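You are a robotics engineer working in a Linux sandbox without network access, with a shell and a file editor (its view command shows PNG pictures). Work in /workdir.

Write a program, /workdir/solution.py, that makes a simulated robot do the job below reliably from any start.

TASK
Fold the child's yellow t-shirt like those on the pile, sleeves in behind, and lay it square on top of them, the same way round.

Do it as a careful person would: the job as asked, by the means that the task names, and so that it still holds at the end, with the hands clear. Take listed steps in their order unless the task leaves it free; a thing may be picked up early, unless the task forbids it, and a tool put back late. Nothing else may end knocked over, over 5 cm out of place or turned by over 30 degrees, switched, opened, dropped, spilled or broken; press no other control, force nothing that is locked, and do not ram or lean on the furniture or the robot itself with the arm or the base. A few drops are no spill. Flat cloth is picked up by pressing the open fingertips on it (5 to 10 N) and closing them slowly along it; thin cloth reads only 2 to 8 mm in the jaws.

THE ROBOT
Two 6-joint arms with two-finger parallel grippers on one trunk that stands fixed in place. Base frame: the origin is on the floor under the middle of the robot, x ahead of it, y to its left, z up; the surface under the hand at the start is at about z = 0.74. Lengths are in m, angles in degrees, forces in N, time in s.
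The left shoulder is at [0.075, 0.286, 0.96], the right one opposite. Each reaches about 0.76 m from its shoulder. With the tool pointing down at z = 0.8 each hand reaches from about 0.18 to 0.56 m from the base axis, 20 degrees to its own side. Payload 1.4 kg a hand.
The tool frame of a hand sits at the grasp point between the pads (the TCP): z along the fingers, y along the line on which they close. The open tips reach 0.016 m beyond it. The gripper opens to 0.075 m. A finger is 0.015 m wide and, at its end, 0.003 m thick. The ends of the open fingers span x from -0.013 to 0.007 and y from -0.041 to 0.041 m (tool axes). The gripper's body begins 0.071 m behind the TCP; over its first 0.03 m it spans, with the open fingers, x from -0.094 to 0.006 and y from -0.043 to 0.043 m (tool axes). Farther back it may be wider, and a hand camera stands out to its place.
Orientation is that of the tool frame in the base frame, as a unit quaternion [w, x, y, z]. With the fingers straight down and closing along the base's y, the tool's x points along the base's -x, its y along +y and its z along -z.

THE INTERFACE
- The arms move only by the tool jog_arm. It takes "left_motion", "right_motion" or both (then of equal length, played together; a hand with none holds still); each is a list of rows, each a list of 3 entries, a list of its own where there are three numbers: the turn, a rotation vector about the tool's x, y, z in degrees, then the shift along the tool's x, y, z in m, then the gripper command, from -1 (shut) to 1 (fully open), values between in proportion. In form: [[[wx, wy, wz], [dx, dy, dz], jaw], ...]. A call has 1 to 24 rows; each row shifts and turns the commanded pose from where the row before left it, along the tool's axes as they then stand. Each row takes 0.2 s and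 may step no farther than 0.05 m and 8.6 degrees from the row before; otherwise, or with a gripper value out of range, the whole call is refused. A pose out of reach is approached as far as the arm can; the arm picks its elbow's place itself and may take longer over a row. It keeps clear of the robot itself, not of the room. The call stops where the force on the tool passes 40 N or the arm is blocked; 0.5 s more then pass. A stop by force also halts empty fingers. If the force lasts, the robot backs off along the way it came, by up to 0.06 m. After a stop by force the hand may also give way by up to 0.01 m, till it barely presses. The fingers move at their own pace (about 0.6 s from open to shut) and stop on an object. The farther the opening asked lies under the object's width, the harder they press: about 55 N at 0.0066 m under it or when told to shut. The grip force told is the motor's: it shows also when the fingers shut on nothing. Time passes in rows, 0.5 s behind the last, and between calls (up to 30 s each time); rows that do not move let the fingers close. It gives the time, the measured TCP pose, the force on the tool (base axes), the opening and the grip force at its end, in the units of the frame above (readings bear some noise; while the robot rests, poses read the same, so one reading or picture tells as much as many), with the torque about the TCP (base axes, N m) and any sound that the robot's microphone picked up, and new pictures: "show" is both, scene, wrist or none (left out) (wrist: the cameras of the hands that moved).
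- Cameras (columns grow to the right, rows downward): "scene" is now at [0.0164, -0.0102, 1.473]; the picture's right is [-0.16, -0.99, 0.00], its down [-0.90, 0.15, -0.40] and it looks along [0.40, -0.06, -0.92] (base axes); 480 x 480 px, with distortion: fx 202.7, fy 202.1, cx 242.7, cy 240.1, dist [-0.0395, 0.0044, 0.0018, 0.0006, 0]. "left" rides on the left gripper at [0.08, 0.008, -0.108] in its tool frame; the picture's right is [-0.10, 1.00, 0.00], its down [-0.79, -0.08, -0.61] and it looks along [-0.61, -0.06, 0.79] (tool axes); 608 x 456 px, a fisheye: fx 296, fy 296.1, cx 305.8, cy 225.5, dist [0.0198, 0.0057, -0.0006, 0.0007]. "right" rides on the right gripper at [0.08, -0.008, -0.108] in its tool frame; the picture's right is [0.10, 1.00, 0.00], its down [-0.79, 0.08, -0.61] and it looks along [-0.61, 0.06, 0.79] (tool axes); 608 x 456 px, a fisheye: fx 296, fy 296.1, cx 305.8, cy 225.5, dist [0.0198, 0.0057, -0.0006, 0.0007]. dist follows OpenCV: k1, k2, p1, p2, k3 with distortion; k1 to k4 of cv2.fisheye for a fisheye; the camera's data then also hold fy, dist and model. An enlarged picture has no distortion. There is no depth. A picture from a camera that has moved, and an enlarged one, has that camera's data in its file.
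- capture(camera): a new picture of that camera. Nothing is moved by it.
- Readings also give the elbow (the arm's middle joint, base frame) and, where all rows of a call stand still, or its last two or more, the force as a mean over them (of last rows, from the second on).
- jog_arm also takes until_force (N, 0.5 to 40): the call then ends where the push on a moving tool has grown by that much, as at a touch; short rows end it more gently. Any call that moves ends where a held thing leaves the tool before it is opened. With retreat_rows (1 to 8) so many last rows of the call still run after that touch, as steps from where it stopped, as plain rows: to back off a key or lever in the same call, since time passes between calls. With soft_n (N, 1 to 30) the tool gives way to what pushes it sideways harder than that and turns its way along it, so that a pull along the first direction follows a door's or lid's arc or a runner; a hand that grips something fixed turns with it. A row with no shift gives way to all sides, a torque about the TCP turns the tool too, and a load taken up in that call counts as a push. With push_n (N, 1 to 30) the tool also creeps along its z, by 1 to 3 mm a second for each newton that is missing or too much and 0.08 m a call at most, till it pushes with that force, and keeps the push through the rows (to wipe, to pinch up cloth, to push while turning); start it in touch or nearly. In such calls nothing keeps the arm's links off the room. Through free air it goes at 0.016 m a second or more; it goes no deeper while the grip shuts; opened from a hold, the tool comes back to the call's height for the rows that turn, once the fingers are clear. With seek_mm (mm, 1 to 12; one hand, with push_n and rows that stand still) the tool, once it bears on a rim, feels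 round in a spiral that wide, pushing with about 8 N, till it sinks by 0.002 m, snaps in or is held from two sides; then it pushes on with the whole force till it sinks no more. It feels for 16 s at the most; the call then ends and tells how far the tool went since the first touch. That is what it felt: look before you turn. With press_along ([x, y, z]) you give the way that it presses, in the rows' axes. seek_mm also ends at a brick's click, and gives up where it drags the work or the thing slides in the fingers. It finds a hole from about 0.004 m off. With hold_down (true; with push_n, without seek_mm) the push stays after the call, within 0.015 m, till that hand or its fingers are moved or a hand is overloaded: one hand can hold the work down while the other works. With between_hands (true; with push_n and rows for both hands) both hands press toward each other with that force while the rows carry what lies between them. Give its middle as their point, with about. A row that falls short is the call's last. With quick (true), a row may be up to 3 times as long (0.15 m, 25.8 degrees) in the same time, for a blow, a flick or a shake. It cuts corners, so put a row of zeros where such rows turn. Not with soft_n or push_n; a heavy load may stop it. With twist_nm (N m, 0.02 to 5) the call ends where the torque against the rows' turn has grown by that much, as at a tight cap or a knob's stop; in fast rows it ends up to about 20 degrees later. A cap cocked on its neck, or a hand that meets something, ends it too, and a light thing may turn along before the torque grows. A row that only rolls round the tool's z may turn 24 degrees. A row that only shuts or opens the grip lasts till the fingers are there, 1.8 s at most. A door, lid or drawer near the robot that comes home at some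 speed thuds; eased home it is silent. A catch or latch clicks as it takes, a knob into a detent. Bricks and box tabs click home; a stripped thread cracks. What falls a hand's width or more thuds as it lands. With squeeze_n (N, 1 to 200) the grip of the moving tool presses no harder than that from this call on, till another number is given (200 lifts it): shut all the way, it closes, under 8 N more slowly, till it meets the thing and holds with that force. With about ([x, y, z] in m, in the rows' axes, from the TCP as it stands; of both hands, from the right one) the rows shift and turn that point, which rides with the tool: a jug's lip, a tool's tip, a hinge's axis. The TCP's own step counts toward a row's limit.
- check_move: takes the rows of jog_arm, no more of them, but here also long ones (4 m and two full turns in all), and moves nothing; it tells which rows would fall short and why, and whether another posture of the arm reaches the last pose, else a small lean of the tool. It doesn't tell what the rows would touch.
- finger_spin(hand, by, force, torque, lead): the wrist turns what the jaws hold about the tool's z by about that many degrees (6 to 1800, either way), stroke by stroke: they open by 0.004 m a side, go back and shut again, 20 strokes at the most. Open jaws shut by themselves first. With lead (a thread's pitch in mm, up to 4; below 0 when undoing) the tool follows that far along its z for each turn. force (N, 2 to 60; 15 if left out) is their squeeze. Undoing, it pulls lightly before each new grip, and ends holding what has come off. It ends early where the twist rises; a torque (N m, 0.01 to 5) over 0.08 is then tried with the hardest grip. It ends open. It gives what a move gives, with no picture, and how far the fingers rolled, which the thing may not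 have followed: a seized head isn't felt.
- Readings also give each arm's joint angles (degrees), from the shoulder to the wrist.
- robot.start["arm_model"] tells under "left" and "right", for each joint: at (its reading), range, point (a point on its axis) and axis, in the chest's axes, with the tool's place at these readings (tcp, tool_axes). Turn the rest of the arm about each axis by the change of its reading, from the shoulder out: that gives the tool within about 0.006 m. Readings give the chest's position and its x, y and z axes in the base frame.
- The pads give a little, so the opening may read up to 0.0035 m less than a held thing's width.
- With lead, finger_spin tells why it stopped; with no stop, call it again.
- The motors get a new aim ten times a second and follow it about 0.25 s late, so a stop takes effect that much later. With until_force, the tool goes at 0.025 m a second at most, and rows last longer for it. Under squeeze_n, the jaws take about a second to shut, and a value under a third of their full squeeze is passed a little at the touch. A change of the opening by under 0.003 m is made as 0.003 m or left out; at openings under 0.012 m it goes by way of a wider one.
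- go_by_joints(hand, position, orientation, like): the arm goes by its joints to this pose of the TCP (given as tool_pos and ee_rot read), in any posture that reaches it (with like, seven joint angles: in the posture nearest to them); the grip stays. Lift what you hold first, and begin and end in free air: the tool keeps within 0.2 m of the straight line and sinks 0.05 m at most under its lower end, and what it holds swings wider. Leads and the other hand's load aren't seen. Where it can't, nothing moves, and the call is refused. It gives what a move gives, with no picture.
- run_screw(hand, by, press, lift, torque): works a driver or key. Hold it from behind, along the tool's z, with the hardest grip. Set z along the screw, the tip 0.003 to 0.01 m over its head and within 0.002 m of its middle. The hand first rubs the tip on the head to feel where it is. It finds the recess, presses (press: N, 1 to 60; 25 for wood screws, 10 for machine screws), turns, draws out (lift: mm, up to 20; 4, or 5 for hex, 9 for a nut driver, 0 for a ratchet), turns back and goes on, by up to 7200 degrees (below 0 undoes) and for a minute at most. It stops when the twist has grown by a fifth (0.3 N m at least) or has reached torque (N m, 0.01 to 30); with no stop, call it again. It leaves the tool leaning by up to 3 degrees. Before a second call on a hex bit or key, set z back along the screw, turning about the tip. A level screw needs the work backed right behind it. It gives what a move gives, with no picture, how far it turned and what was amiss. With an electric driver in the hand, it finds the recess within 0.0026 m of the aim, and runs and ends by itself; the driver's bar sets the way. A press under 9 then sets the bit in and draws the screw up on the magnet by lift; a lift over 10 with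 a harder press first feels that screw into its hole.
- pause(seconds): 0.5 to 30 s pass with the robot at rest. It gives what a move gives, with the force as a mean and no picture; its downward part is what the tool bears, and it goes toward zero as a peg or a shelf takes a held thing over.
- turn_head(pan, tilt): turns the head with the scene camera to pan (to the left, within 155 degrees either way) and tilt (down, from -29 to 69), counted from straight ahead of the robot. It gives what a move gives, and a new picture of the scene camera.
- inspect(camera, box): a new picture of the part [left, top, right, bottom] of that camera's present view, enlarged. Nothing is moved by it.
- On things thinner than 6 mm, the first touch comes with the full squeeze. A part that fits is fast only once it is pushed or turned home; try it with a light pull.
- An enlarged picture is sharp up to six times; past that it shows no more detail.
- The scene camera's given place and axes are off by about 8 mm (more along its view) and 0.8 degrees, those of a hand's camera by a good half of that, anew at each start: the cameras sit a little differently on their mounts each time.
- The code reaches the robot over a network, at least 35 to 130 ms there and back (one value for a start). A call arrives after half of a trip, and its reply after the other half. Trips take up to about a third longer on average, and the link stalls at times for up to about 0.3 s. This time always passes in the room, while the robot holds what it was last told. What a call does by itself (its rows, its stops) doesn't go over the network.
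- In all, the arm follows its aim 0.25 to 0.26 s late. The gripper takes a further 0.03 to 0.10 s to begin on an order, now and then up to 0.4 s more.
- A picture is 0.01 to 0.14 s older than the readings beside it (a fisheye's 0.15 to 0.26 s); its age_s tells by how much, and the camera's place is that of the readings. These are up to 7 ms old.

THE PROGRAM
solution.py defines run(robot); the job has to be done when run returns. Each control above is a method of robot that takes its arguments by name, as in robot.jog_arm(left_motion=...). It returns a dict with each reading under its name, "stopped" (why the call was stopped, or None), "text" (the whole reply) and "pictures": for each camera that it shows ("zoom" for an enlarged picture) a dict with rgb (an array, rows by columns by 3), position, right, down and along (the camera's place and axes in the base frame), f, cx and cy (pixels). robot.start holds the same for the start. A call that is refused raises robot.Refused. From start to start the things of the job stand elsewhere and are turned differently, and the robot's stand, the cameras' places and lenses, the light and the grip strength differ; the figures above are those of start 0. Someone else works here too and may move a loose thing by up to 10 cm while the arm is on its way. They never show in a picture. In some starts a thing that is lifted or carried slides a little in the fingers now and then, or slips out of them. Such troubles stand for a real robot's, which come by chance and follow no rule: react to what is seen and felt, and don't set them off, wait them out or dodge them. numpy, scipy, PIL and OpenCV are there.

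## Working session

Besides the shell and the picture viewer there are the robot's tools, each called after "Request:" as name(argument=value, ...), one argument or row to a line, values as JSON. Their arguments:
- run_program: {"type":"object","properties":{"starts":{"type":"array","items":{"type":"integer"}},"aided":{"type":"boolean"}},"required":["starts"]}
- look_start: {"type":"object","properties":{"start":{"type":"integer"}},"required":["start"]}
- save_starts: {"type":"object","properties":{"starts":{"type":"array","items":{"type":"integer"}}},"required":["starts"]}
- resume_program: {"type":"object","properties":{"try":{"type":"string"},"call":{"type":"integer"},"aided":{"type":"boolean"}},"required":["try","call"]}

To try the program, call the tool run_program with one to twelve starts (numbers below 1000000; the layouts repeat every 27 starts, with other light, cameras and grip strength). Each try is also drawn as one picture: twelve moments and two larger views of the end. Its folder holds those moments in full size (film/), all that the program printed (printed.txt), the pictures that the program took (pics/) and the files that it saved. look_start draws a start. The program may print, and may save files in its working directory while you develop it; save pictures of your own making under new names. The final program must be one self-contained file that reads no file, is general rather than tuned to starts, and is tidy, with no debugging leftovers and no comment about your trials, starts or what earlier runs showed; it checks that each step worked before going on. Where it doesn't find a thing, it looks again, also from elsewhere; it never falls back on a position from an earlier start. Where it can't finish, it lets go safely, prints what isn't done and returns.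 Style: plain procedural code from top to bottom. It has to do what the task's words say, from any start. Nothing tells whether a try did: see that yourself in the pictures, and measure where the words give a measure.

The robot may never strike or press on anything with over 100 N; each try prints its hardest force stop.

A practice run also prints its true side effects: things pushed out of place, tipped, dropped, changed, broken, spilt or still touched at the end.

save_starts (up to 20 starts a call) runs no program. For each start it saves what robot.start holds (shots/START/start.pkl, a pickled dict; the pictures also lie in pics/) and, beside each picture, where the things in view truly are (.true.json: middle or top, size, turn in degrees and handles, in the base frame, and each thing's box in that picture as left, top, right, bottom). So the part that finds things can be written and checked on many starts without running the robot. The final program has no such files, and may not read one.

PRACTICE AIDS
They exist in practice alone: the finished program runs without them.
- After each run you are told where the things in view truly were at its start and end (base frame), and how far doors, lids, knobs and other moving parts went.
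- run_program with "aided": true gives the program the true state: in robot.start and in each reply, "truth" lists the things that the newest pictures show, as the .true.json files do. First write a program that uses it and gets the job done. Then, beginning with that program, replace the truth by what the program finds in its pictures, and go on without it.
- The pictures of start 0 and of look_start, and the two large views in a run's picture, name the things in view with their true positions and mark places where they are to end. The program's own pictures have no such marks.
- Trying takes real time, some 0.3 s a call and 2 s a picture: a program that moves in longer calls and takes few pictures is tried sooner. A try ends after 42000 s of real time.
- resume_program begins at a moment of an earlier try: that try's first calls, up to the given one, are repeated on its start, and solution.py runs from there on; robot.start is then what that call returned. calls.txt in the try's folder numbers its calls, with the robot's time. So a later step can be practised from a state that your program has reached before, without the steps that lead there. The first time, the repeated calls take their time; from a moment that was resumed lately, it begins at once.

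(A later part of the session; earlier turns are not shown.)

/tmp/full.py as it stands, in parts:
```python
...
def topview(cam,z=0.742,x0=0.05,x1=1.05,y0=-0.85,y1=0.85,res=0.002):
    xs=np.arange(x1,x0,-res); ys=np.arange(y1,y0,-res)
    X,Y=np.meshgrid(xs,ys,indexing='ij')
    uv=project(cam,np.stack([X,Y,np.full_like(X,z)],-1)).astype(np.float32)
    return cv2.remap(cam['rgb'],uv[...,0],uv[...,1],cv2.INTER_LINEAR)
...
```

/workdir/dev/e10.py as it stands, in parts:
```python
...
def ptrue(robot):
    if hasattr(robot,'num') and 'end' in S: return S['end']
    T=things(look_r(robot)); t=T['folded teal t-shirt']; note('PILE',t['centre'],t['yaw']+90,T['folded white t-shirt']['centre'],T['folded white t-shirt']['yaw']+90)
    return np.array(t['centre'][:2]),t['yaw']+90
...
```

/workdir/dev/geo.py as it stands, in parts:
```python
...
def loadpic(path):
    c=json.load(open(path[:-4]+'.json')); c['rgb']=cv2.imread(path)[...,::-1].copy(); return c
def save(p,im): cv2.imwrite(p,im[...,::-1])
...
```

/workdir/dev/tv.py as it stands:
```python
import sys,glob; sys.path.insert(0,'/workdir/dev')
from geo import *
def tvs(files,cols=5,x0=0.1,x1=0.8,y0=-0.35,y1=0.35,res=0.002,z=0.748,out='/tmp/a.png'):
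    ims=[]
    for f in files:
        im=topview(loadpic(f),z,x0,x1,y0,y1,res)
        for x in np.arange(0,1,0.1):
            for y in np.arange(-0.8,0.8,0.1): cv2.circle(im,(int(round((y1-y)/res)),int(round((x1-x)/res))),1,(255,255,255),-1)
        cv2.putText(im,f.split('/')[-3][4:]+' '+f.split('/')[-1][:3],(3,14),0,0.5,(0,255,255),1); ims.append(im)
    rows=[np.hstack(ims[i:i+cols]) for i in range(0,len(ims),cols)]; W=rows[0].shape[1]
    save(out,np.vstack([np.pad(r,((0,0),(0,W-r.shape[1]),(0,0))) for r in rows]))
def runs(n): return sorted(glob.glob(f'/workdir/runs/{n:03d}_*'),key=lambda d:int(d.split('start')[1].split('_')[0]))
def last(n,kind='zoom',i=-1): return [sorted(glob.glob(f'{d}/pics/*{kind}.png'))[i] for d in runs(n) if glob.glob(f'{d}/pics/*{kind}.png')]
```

Request:
run_program(
  starts=[0,1,3,4,5,6,8,9,12,14,21,24],
  aided=true,
)

```text
start 0: the program ran to its end; ended at 87 s after 52 calls; force stops 0; side effects: none; picture: runs/016_start0/film.png
truly, at the start (base frame, m): yellow t-shirt middle [0.4, -0.06, 0.742], its own corners (two of the hem, then the upper outer ends) [[0.169, 0.107, 0.742], [0.168, -0.226, 0.742], [0.514, -0.313, 0.743], [0.515, 0.192, 0.743]], the middle of its top edge [0.603, -0.06, 0.742], 100% lying open
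truly, at the end (base frame, m): yellow t-shirt middle [0.378, -0.525, 0.787], its own corners (two of the hem, then the upper outer ends) [[0.381, -0.425, 0.75], [0.387, -0.665, 0.742], [0.352, -0.615, 0.786], [0.372, -0.472, 0.789]], the middle of its top edge [0.512, -0.505, 0.742], 40% lying open; folded teal t-shirt middle [0.378, -0.527, 0.771], turned -79.0 degrees; folded white t-shirt middle [0.388, -0.514, 0.75], turned -82.0 degrees

start 1: the program ran to its end; ended at 100 s after 61 calls; force stops 1, the hardest at 44 N; side effects: none; picture: runs/016_start1/film.png
truly, at the start (base frame, m): yellow t-shirt middle [0.452, 0.035, 0.742], its own corners (two of the hem, then the upper outer ends) [[0.225, 0.208, 0.742], [0.216, -0.125, 0.742], [0.559, -0.22, 0.743], [0.574, 0.284, 0.743]], the middle of its top edge [0.655, 0.029, 0.742], 100% lying open; folded teal t-shirt middle [0.369, -0.398, 0.771], turned -93.0 degrees; folded white t-shirt middle [0.379, -0.398, 0.75], turned -96.0 degrees
truly, at the end (base frame, m): yellow t-shirt middle [0.361, -0.311, 0.769], its own corners (two of the hem, then the upper outer ends) [[0.34, -0.327, 0.741], [0.412, -0.326, 0.741], [0.438, -0.361, 0.782], [0.285, -0.309, 0.764]], the middle of its top edge [0.421, -0.221, 0.741], 24% lying open; folded teal t-shirt middle [0.382, -0.429, 0.771], turned -74.0 degrees; folded white t-shirt middle [0.401, -0.421, 0.75], turned -81.0 degrees

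start 3: the program ran to its end; ended at 107 s after 61 calls; force stops 2, the hardest at 43 N; side effects: none; picture: runs/016_start3/film.png
truly, at the start (base frame, m): yellow t-shirt middle [0.488, -0.017, 0.742], its own corners (two of the hem, then the upper outer ends) [[0.255, 0.147, 0.742], [0.258, -0.186, 0.742], [0.605, -0.268, 0.743], [0.6, 0.237, 0.743]], the middle of its top edge [0.691, -0.015, 0.742], 100% lying open; folded teal t-shirt middle [0.354, -0.462, 0.771], turned -87.0 degrees; folded white t-shirt middle [0.365, -0.457, 0.75], turned -90.0 degrees
truly, at the end (base frame, m): yellow t-shirt middle [0.58, -0.031, 0.751], its own corners (two of the hem, then the upper outer ends) [[0.549, -0.072, 0.742], [0.631, -0.241, 0.742], [0.705, -0.189, 0.742], [0.457, 0.159, 0.746]], the middle of its top edge [0.675, 0.062, 0.742], 48% lying open; folded teal t-shirt middle [0.405, -0.447, 0.771], turned -92.0 degrees; folded white t-shirt middle [0.387, -0.453, 0.75], turned -92.0 degrees

start 4: the program ran to its end; ended at 91 s after 52 calls; force stops 0; side effects: tee pile was pushed out of place; picture: runs/016_start4/film.png
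truly, at the start (base frame, m): yellow t-shirt middle [0.421, -0.012, 0.742], its own corners (two of the hem, then the upper outer ends) [[0.193, 0.16, 0.742], [0.186, -0.173, 0.742], [0.53, -0.267, 0.743], [0.541, 0.237, 0.743]], the middle of its top edge [0.624, -0.017, 0.742], 100% lying open; folded teal t-shirt middle [0.422, -0.437, 0.771], turned -105.0 degrees; folded white t-shirt middle [0.432, -0.436, 0.75], turned -108.0 degrees
truly, at the end (base frame, m): yellow t-shirt middle [0.416, -0.35, 0.772], its own corners (two of the hem, then the upper outer ends) [[0.434, -0.307, 0.741], [0.395, -0.394, 0.742], [0.487, -0.394, 0.795], [0.431, -0.381, 0.786]], the middle of its top edge [0.487, -0.403, 0.797], 18% lying open; folded teal t-shirt middle [0.463, -0.481, 0.771], turned -66.0 degrees; folded white t-shirt middle [0.471, -0.469, 0.75], turned -66.0 degrees

start 5: the program ran to its end; ended at 92 s after 50 calls; force stops 1, the hardest at 40 N; side effects: none; picture: runs/016_start5/film.png
truly, at the start (base frame, m): yellow t-shirt middle [0.438, -0.013, 0.742], its own corners (two of the hem, then the upper outer ends) [[0.196, 0.137, 0.742], [0.219, -0.195, 0.742], [0.57, -0.256, 0.743], [0.535, 0.247, 0.743]], the middle of its top edge [0.64, 0.002, 0.742], 100% lying open; folded teal t-shirt middle [0.441, -0.393, 0.771], turned -65.0 degrees; folded white t-shirt middle [0.448, -0.387, 0.75], turned -68.0 degrees
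truly, at the end (base frame, m): yellow t-shirt middle [0.414, -0.358, 0.798], its own corners (two of the hem, then the upper outer ends) [[0.383, -0.261, 0.762], [0.416, -0.31, 0.783], [0.4, -0.454, 0.784], [0.403, -0.317, 0.798]], the middle of its top edge [0.542, -0.317, 0.783], 29% lying open; folded teal t-shirt middle [0.45, -0.353, 0.771], turned -67.0 degrees; folded white t-shirt middle [0.459, -0.34, 0.75], turned -71.0 degrees

start 6: the program ran to its end; ended at 101 s after 61 calls; force stops 1, the hardest at 40 N; side effects: none; picture: runs/016_start6/film.png
truly, at the start (base frame, m): yellow t-shirt middle [0.461, -0.007, 0.742], its own corners (two of the hem, then the upper outer ends) [[0.226, 0.154, 0.742], [0.234, -0.179, 0.742], [0.582, -0.256, 0.743], [0.57, 0.248, 0.743]], the middle of its top edge [0.664, -0.002, 0.742], 100% lying open; folded teal t-shirt middle [0.361, -0.462, 0.771], turned -101.0 degrees; folded white t-shirt middle [0.371, -0.463, 0.75], turned -104.0 degrees
truly, at the end (base frame, m): yellow t-shirt middle [0.381, -0.369, 0.766], its own corners (two of the hem, then the upper outer ends) [[0.381, -0.33, 0.742], [0.456, -0.356, 0.744], [0.418, -0.404, 0.782], [0.366, -0.371, 0.759]], the middle of its top edge [0.445, -0.27, 0.745], 30% lying open; folded teal t-shirt middle [0.308, -0.478, 0.771], turned -87.0 degrees; folded white t-shirt middle [0.335, -0.482, 0.75], turned -97.0 degrees

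start 8: the program ran to its end; ended at 113 s after 61 calls; force stops 2, the hardest at 44 N; side effects: tee pile was pushed out of place; picture: runs/016_start8/film.png
truly, at the start (base frame, m): yellow t-shirt middle [0.451, 0.041, 0.742], its own corners (two of the hem, then the upper outer ends) [[0.21, 0.192, 0.742], [0.231, -0.14, 0.742], [0.582, -0.204, 0.743], [0.55, 0.3, 0.743]], the middle of its top edge [0.654, 0.053, 0.742], 100% lying open; folded teal t-shirt middle [0.35, -0.418, 0.771], turned -79.0 degrees; folded white t-shirt middle [0.361, -0.406, 0.75], turned -82.0 degrees
truly, at the end (base frame, m): yellow t-shirt middle [0.333, -0.331, 0.767], its own corners (two of the hem, then the upper outer ends) [[0.326, -0.314, 0.754], [0.358, -0.31, 0.775], [0.358, -0.336, 0.788], [0.332, -0.329, 0.759]], the middle of its top edge [0.424, -0.257, 0.742], 18% lying open; folded teal t-shirt middle [0.416, -0.439, 0.771], turned -54.0 degrees; folded white t-shirt middle [0.417, -0.43, 0.75], turned -54.0 degrees

start 9: the program ran to its end; ended at 97 s after 52 calls; force stops 0; side effects: none; picture: runs/016_start9/film.png
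truly, at the start (base frame, m): yellow t-shirt middle [0.429, 0.023, 0.742], its own corners (two of the hem, then the upper outer ends) [[0.193, 0.184, 0.742], [0.202, -0.149, 0.742], [0.55, -0.226, 0.743], [0.537, 0.279, 0.743]], the middle of its top edge [0.632, 0.029, 0.742], 100% lying open; folded teal t-shirt middle [0.392, -0.407, 0.771], turned -94.0 degrees; folded white t-shirt middle [0.402, -0.408, 0.75], turned -97.0 degrees
truly, at the end (base frame, m): yellow t-shirt middle [0.373, -0.304, 0.763], its own corners (two of the hem, then the upper outer ends) [[0.431, -0.275, 0.742], [0.445, -0.344, 0.741], [0.412, -0.336, 0.765], [0.394, -0.326, 0.767]], the middle of its top edge [0.436, -0.354, 0.784], 19% lying open; folded teal t-shirt middle [0.41, -0.448, 0.771], turned -80.0 degrees; folded white t-shirt middle [0.42, -0.438, 0.75], turned -80.0 degrees

start 12: the program crashed; ended at 67 s after 37 calls; force stops 0; side effects: none; picture: runs/016_start12/film.png
truly, at the start (base frame, m): yellow t-shirt middle [0.419, -0.058, 0.742], its own corners (two of the hem, then the upper outer ends) [[0.202, 0.127, 0.742], [0.175, -0.204, 0.742], [0.513, -0.318, 0.743], [0.554, 0.185, 0.743]], the middle of its top edge [0.621, -0.074, 0.742], 100% lying open; folded teal t-shirt middle [0.321, -0.515, 0.771], turned -104.0 degrees; folded white t-shirt middle [0.331, -0.515, 0.75], turned -106.0 degrees
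truly, at the end (base frame, m): yellow t-shirt middle [0.585, -0.014, 0.756], its own corners (two of the hem, then the upper outer ends) [[0.566, 0.014, 0.742], [0.598, -0.003, 0.741], [0.572, -0.082, 0.753], [0.59, 0.012, 0.76]], the middle of its top edge [0.714, -0.014, 0.742], 33% lying open; folded teal t-shirt middle [0.321, -0.515, 0.771], turned -104.0 degrees; folded white t-shirt middle [0.331, -0.515, 0.75], turned -106.0 degrees
Traceback (most recent call last):
  File "solution.py", line 353, in run
    path=alpha(robot,off,**A[n]) if n in A else beta(robot,off,**B[n])
                                                ~~~~^^^^^^^^^^^^^^^^^^
  File "solution.py", line 330, in beta
    shove(robot,path,1); aside(robot,False); c,psi=ptrue(robot)
    ~~~~~^^^^^^^^^^^^^^
  File "solution.py", line 288, in shove
    checked(robot,*[k(c,psi,0,0.765) for c,psi in path[::2]+path[-1:]],step=0.025); log('pushed'); note('planned',path[-1])
    ~~~~~~~^^^^^^^^^^^^^^^^^^^^^^^^^^^^^^^^^^^^^^^^^^^^^^^^^^^^^^^^^^^^^^^^^^^^^^^
  File "solution.py", line 156, in checked
    t=check(robot,*ks)['text']
      ~~~~~^^^^^^^^^^^
  File "solution.py", line 110, in check
    return robot.check_move(**a)
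           ~~~~~~~~~~~~~~~~^^^^^
Refused: the rows must be a list of 1 to 24 entries

start 14: the program ran to its end; ended at 88 s after 50 calls; force stops 0; side effects: none; picture: runs/016_start14/film.png
truly, at the start (base frame, m): yellow t-shirt middle [0.443, 0.071, 0.742], its own corners (two of the hem, then the upper outer ends) [[0.217, 0.244, 0.742], [0.207, -0.089, 0.742], [0.55, -0.185, 0.743], [0.564, 0.32, 0.743]], the middle of its top edge [0.646, 0.065, 0.742], 100% lying open; folded teal t-shirt middle [0.434, -0.3, 0.771], turned -87.0 degrees; folded white t-shirt middle [0.445, -0.294, 0.75], turned -90.0 degrees
truly, at the end (base frame, m): yellow t-shirt middle [0.418, -0.266, 0.772], its own corners (two of the hem, then the upper outer ends) [[0.466, -0.168, 0.744], [0.452, -0.383, 0.783], [0.499, -0.428, 0.742], [0.431, -0.22, 0.761]], the middle of its top edge [0.525, -0.241, 0.758], 40% lying open; folded teal t-shirt middle [0.424, -0.325, 0.771], turned -81.0 degrees; folded white t-shirt middle [0.436, -0.315, 0.75], turned -82.0 degrees

start 21: the program ran to its end; ended at 117 s after 61 calls; force stops 1, the hardest at 40 N; side effects: tee pile was pushed out of place; picture: runs/016_start21/film.png
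truly, at the start (base frame, m): yellow t-shirt middle [0.421, -0.022, 0.742], its own corners (two of the hem, then the upper outer ends) [[0.18, 0.13, 0.742], [0.201, -0.202, 0.742], [0.551, -0.266, 0.743], [0.52, 0.237, 0.743]], the middle of its top edge [0.624, -0.009, 0.742], 100% lying open; folded teal t-shirt middle [0.333, -0.381, 0.771], turned -83.0 degrees; folded white t-shirt middle [0.345, -0.372, 0.75], turned -86.0 degrees
truly, at the end (base frame, m): yellow t-shirt middle [0.316, -0.322, 0.772], its own corners (two of the hem, then the upper outer ends) [[0.308, -0.33, 0.742], [0.346, -0.317, 0.742], [0.408, -0.407, 0.782], [0.283, -0.328, 0.768]], the middle of its top edge [0.403, -0.244, 0.742], 27% lying open; folded teal t-shirt middle [0.286, -0.426, 0.771], turned -77.0 degrees; folded white t-shirt middle [0.3, -0.42, 0.75], turned -84.0 degrees

start 24: the program ran to its end; ended at 93 s after 50 calls; force stops 0; side effects: none; picture: runs/016_start24/film.png
truly, at the start (base frame, m): yellow t-shirt middle [0.409, -0.022, 0.742], its own corners (two of the hem, then the upper outer ends) [[0.174, 0.139, 0.742], [0.182, -0.193, 0.742], [0.53, -0.271, 0.743], [0.518, 0.233, 0.743]], the middle of its top edge [0.612, -0.017, 0.742], 100% lying open; folded teal t-shirt middle [0.411, -0.443, 0.771], turned -114.0 degrees; folded white t-shirt middle [0.42, -0.438, 0.75], turned -116.0 degrees
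truly, at the end (base frame, m): yellow t-shirt middle [0.395, -0.416, 0.788], its own corners (two of the hem, then the upper outer ends) [[0.469, -0.323, 0.742], [0.405, -0.501, 0.786], [0.383, -0.439, 0.795], [0.415, -0.364, 0.792]], the middle of its top edge [0.535, -0.461, 0.783], 38% lying open; folded teal t-shirt middle [0.423, -0.439, 0.771], turned -109.0 degrees; folded white t-shirt middle [0.433, -0.439, 0.75], turned -112.0 degrees
```

```bash
cd /workdir; python3 - <<'E'
import sys; sys.path.insert(0,'dev')
from tv import *
fs=[]
for ns,ii in (((0,4,9,24,5,14),(3,-3)),((1,8,21,6,3,12),(5,-3))):
 for i in ii:
  for n in ns:
    fs+= [sorted(glob.glob(f'/workdir/runs/016_start{n}/pics/*zoom.png'))[i]]
tvs(fs,cols=6,x0=0.17,x1=0.77,y0=-0.35,y1=0.25,res=0.002,z=0.77)
E
for n in 0 4 9 24 5 14 1 8 21 6 3 12; do echo -n "== $n "; grep -A2 -E 'pinched' runs/016_start$n/log.txt | grep -oE 'stop=.*|w=[0-9.]+' | grep -v 'stop=None' | tr '\n' ' '; echo; grep -E 'CHECK|NO' runs/016_start$n/log.txt | cut -c1-130; grep PILE runs/016_start$n/log.txt | sed 's/, 0.7[0-9]*\]/]/g; s/PILE//' | uniq | tr '\n' '|'; echo; done
```

```text
== 0 w=0.0035 w=0.0032 w=0.0044 w=0.0032 
 [0.407, -0.523] 10.0 [0.418, -0.511] 7.0|
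== 4 w=0.0041 w=0.003 w=0.0041 w=0.0 
CHECK right hand would fall short: row 3, 4 (row 3: the arm would meet the other arm; short by 0.075 m and 9.0 degrees; another po
 [0.422, -0.437] -15.0 [0.432, -0.436] -18.0|
== 9 w=0.0044 w=0.0031 w=0.0041 w=0.0 
CHECK right hand would fall short: row 3, 4 (row 3: the arm would meet the other arm; short by 0.095 m and 12.0 degrees; another p
 [0.392, -0.407] -4.0 [0.402, -0.408] -7.0|
== 24 w=0.0021 w=0.0034 w=0.005 w=0.004 
CHECK right hand would fall short: row 3 (row 3: the arm would meet the other arm; short by 0.032 m and 4.0 degrees; another postu
 [0.411, -0.443] -24.0 [0.42, -0.438] -26.0|
== 5 w=0.0049 w=0.0028 w=0.0046 w=0.0035 
CHECK right hand would fall short: row 3 (row 3: the arm would meet the other arm; short by 0.012 m and 1.0 degrees; another postu
 [0.441, -0.393] 25.0 [0.448, -0.387] 22.0|
== 14 w=0.0035 w=0.0043 w=0.0055 w=0.002 
CHECK left hand would fall short: row 2 (row 2: the arm would meet the other arm; short by 0.011 m and 1.0 degrees; no clear postu
 [0.434, -0.3] 3.0 [0.445, -0.294] 0.0|
== 1 w=0.0035 w=0.0022 w=0.0035 w=0.0047 w=0.0022 w=0.0 
 [0.369, -0.398] -3.0 [0.379, -0.398] -6.0|
== 8 w=0.0027 w=0.0032 w=0.0046 w=0.0047 w=0.0086 w=0.0 
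 [0.35, -0.418] 11.0 [0.361, -0.406] 8.0|
== 21 w=0.0025 w=0.003 w=0.0045 w=0.0032 w=0.0083 w=0.0 
 [0.333, -0.381] 7.0 [0.345, -0.372] 4.0|
== 6 w=0.0038 w=0.003 w=0.0041 w=0.0046 w=0.0038 w=0.0 
 [0.361, -0.462] -11.0 [0.371, -0.463] -14.0|
== 3 w=0.0 w=0.0031 w=0.0036 w=0.0044 w=0.0 w=0.0 
CHECK left hand would fall short: row 1 (row 1: the arm would meet the other arm; short by 0.013 m and 0.0 degrees; another postur
CHECK left hand would fall short: row 3, 4, 5, 6 (row 3: the arm is stretched; short by 0.062 m and 4.0 degrees; no clear posture 
 [0.354, -0.462] 3.0 [0.365, -0.457] 0.0|
== 12 w=0.0032 w=0.0026 w=0.0052 w=0.0029 
 [0.321, -0.515] -14.0 [0.331, -0.515] -16.0|Traceback (most recent call last):
  File "<stdin>", line 7, in <module>
IndexError: list index out of range
```

View /tmp/a.png

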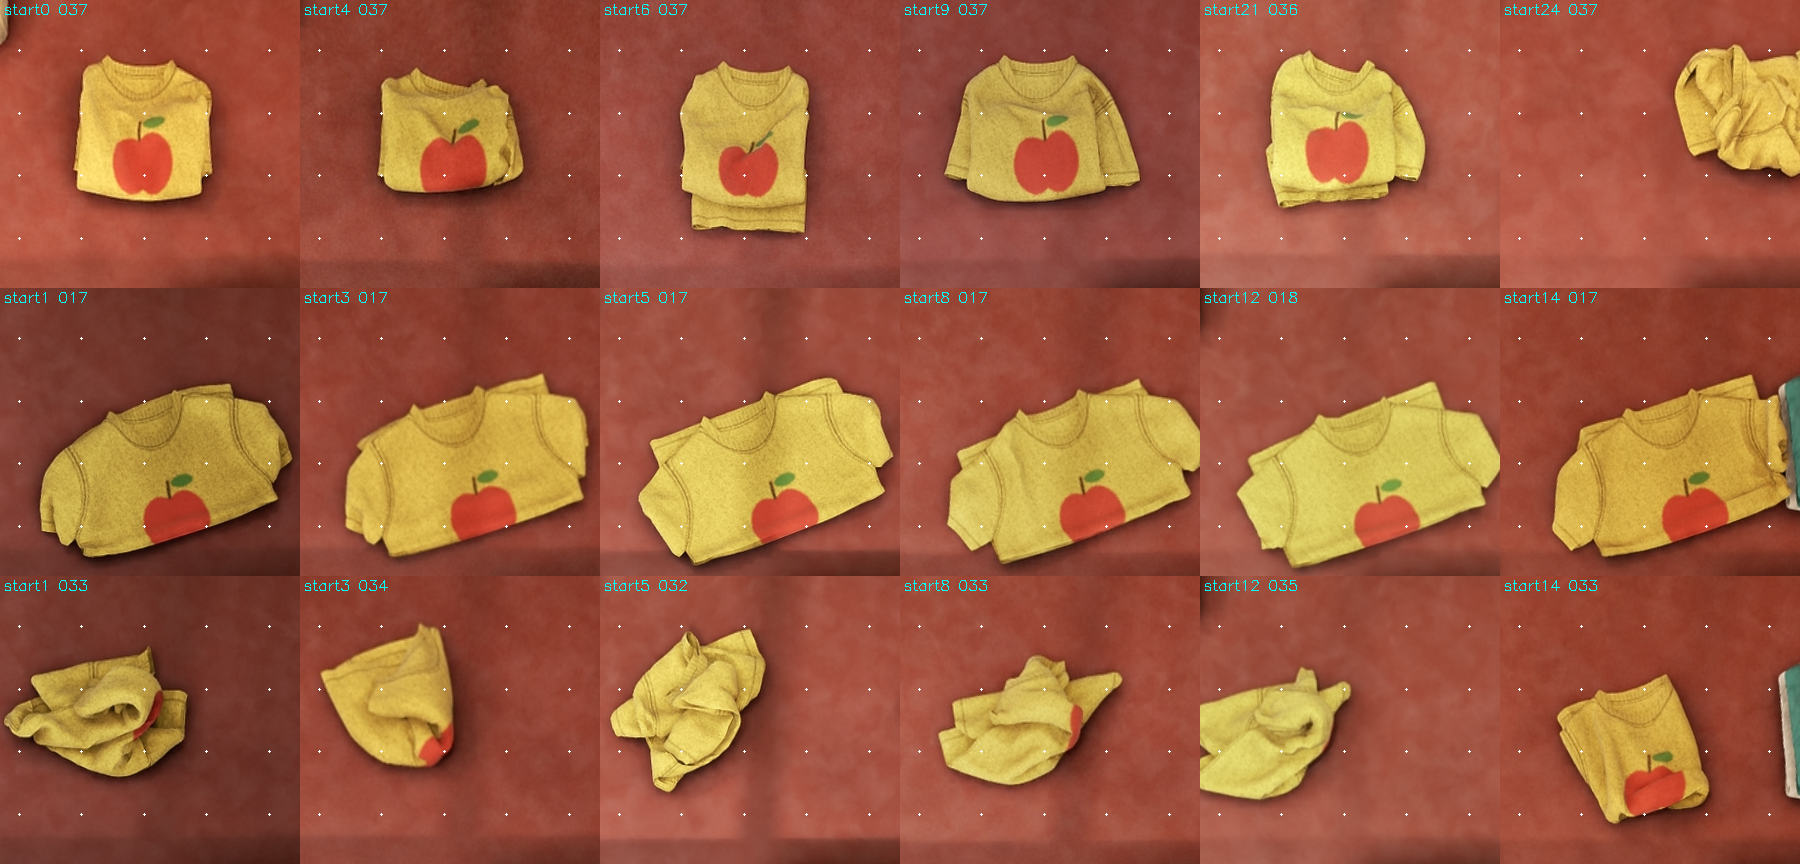

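```bash
cd /workdir; sed -i "s/hasattr(robot,'num')/type(robot).__name__=='Fake'/" dev/e10.py; python3 - <<'E'
import sys; sys.path.insert(0,'dev')
from tv import *
fs=[]
for ns,ii in (((0,4,9,24,5,14),(2,-1)),((1,8,21,6,3,12),(-2,-1))):
 for i in ii:
  for n in ns:
    fs+= [sorted(glob.glob(f'/workdir/runs/016_start{n}/pics/*zoom.png'))[i]]
tvs(fs,cols=6,x0=0.17,x1=0.77,y0=-0.35,y1=0.25,res=0.002,z=0.77)
E
```

```text
(no output)
```

View /tmp/a.png

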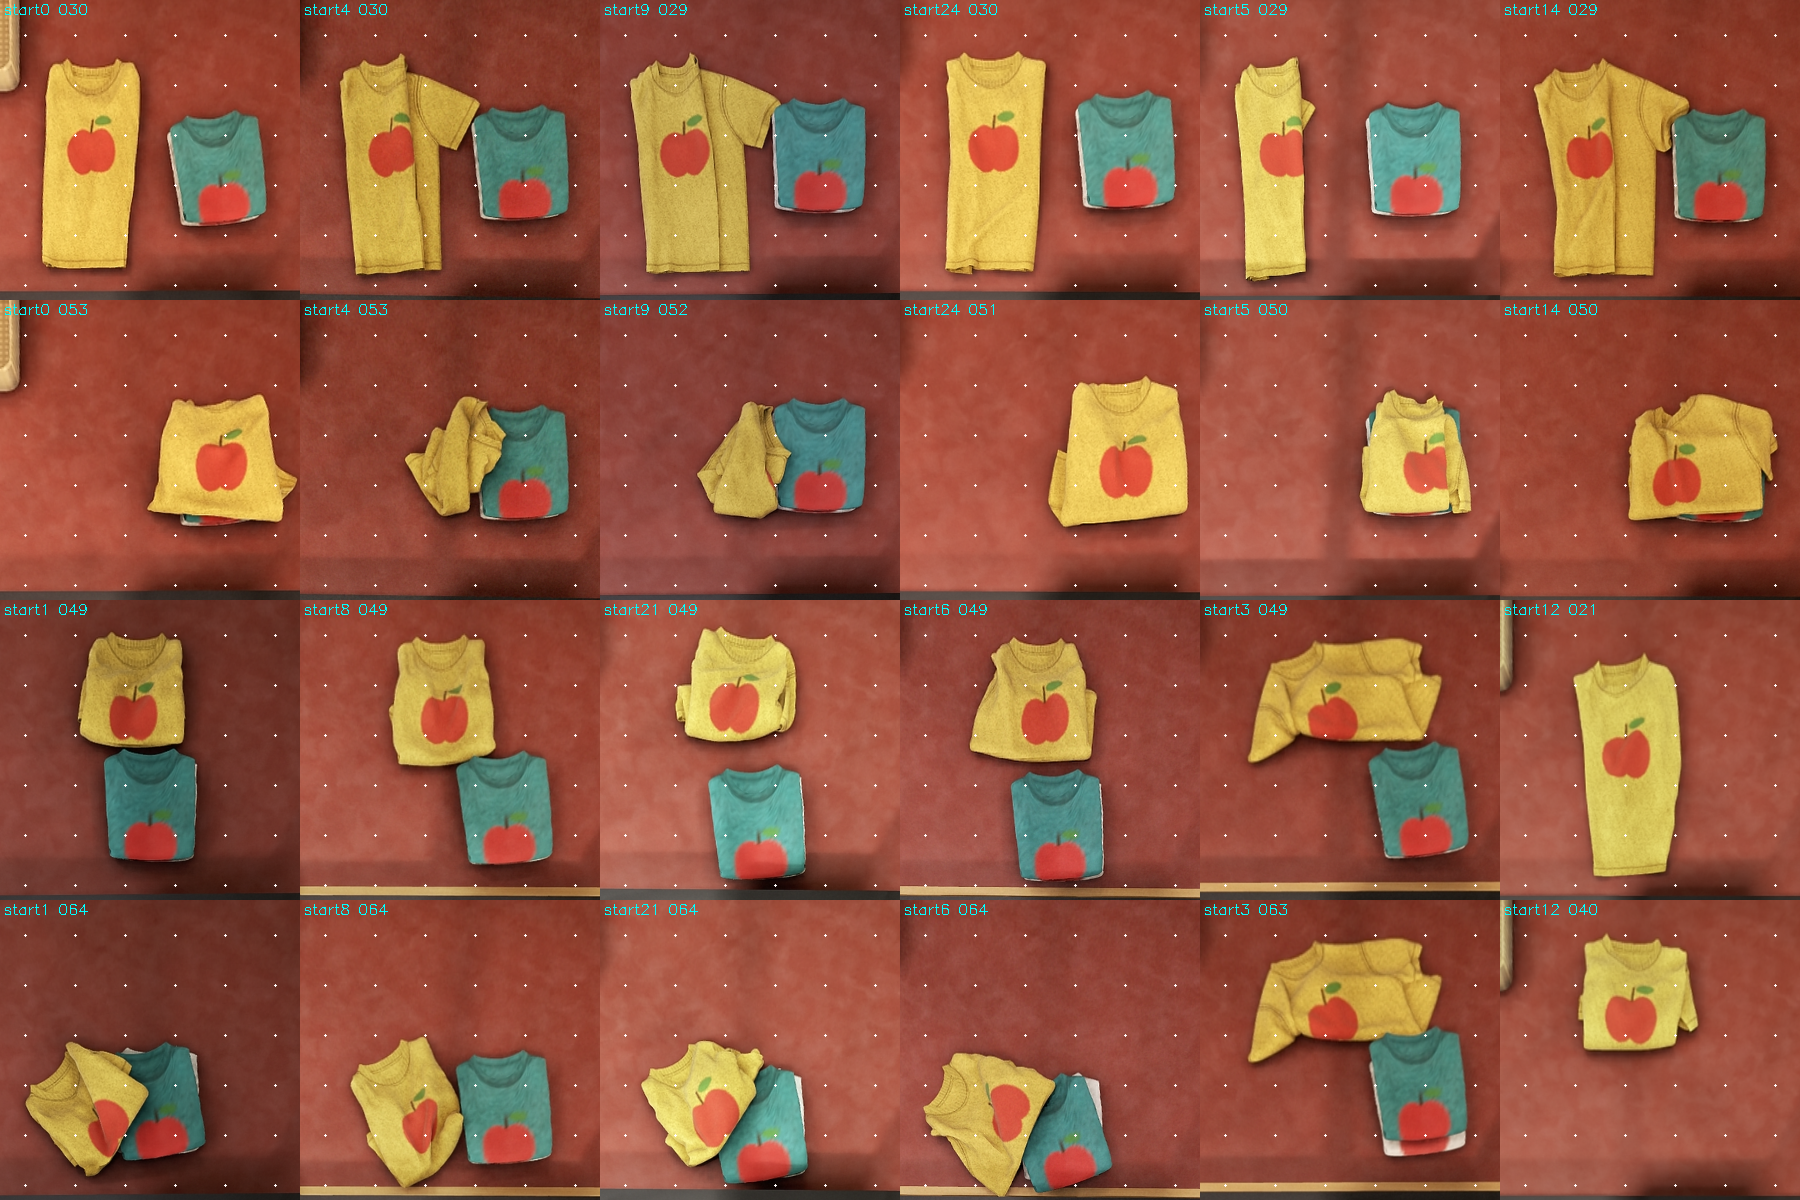

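```bash
cd /workdir; python3 - <<'E'
import sys; sys.path.insert(0,'dev')
from tv import *
fs=[f'/workdir/shots/{n}/pics/000_scene.png' for n in range(27)]
ims=[]
for n,f in enumerate(fs):
    x0,x1,y0,y1,res=0.1,1.1,-0.8,0.8,0.0045
    im=topview(loadpic(f),0.745,x0,x1,y0,y1,res)
    for x in np.arange(0.2,1.1,0.2):
        for y in np.arange(-0.6,0.8,0.2): cv2.circle(im,(int(round((y1-y)/res)),int(round((x1-x)/res))),1,(255,255,255),-1)
    cv2.rectangle(im,(int((y1-0.48)/res),int((x1-0.5)/res)),(int((y1+0.23)/res),int((x1-0.29)/res)),(0,255,0),1)
    cv2.putText(im,str(n),(3,14),0,0.5,(0,255,255),1); ims.append(im)
ims+=[ims[0]*0]*3
save('/tmp/a.png',np.vstack([np.hstack(ims[i:i+5]) for i in range(0,30,5)]))
E
```

```text
(no output)
```

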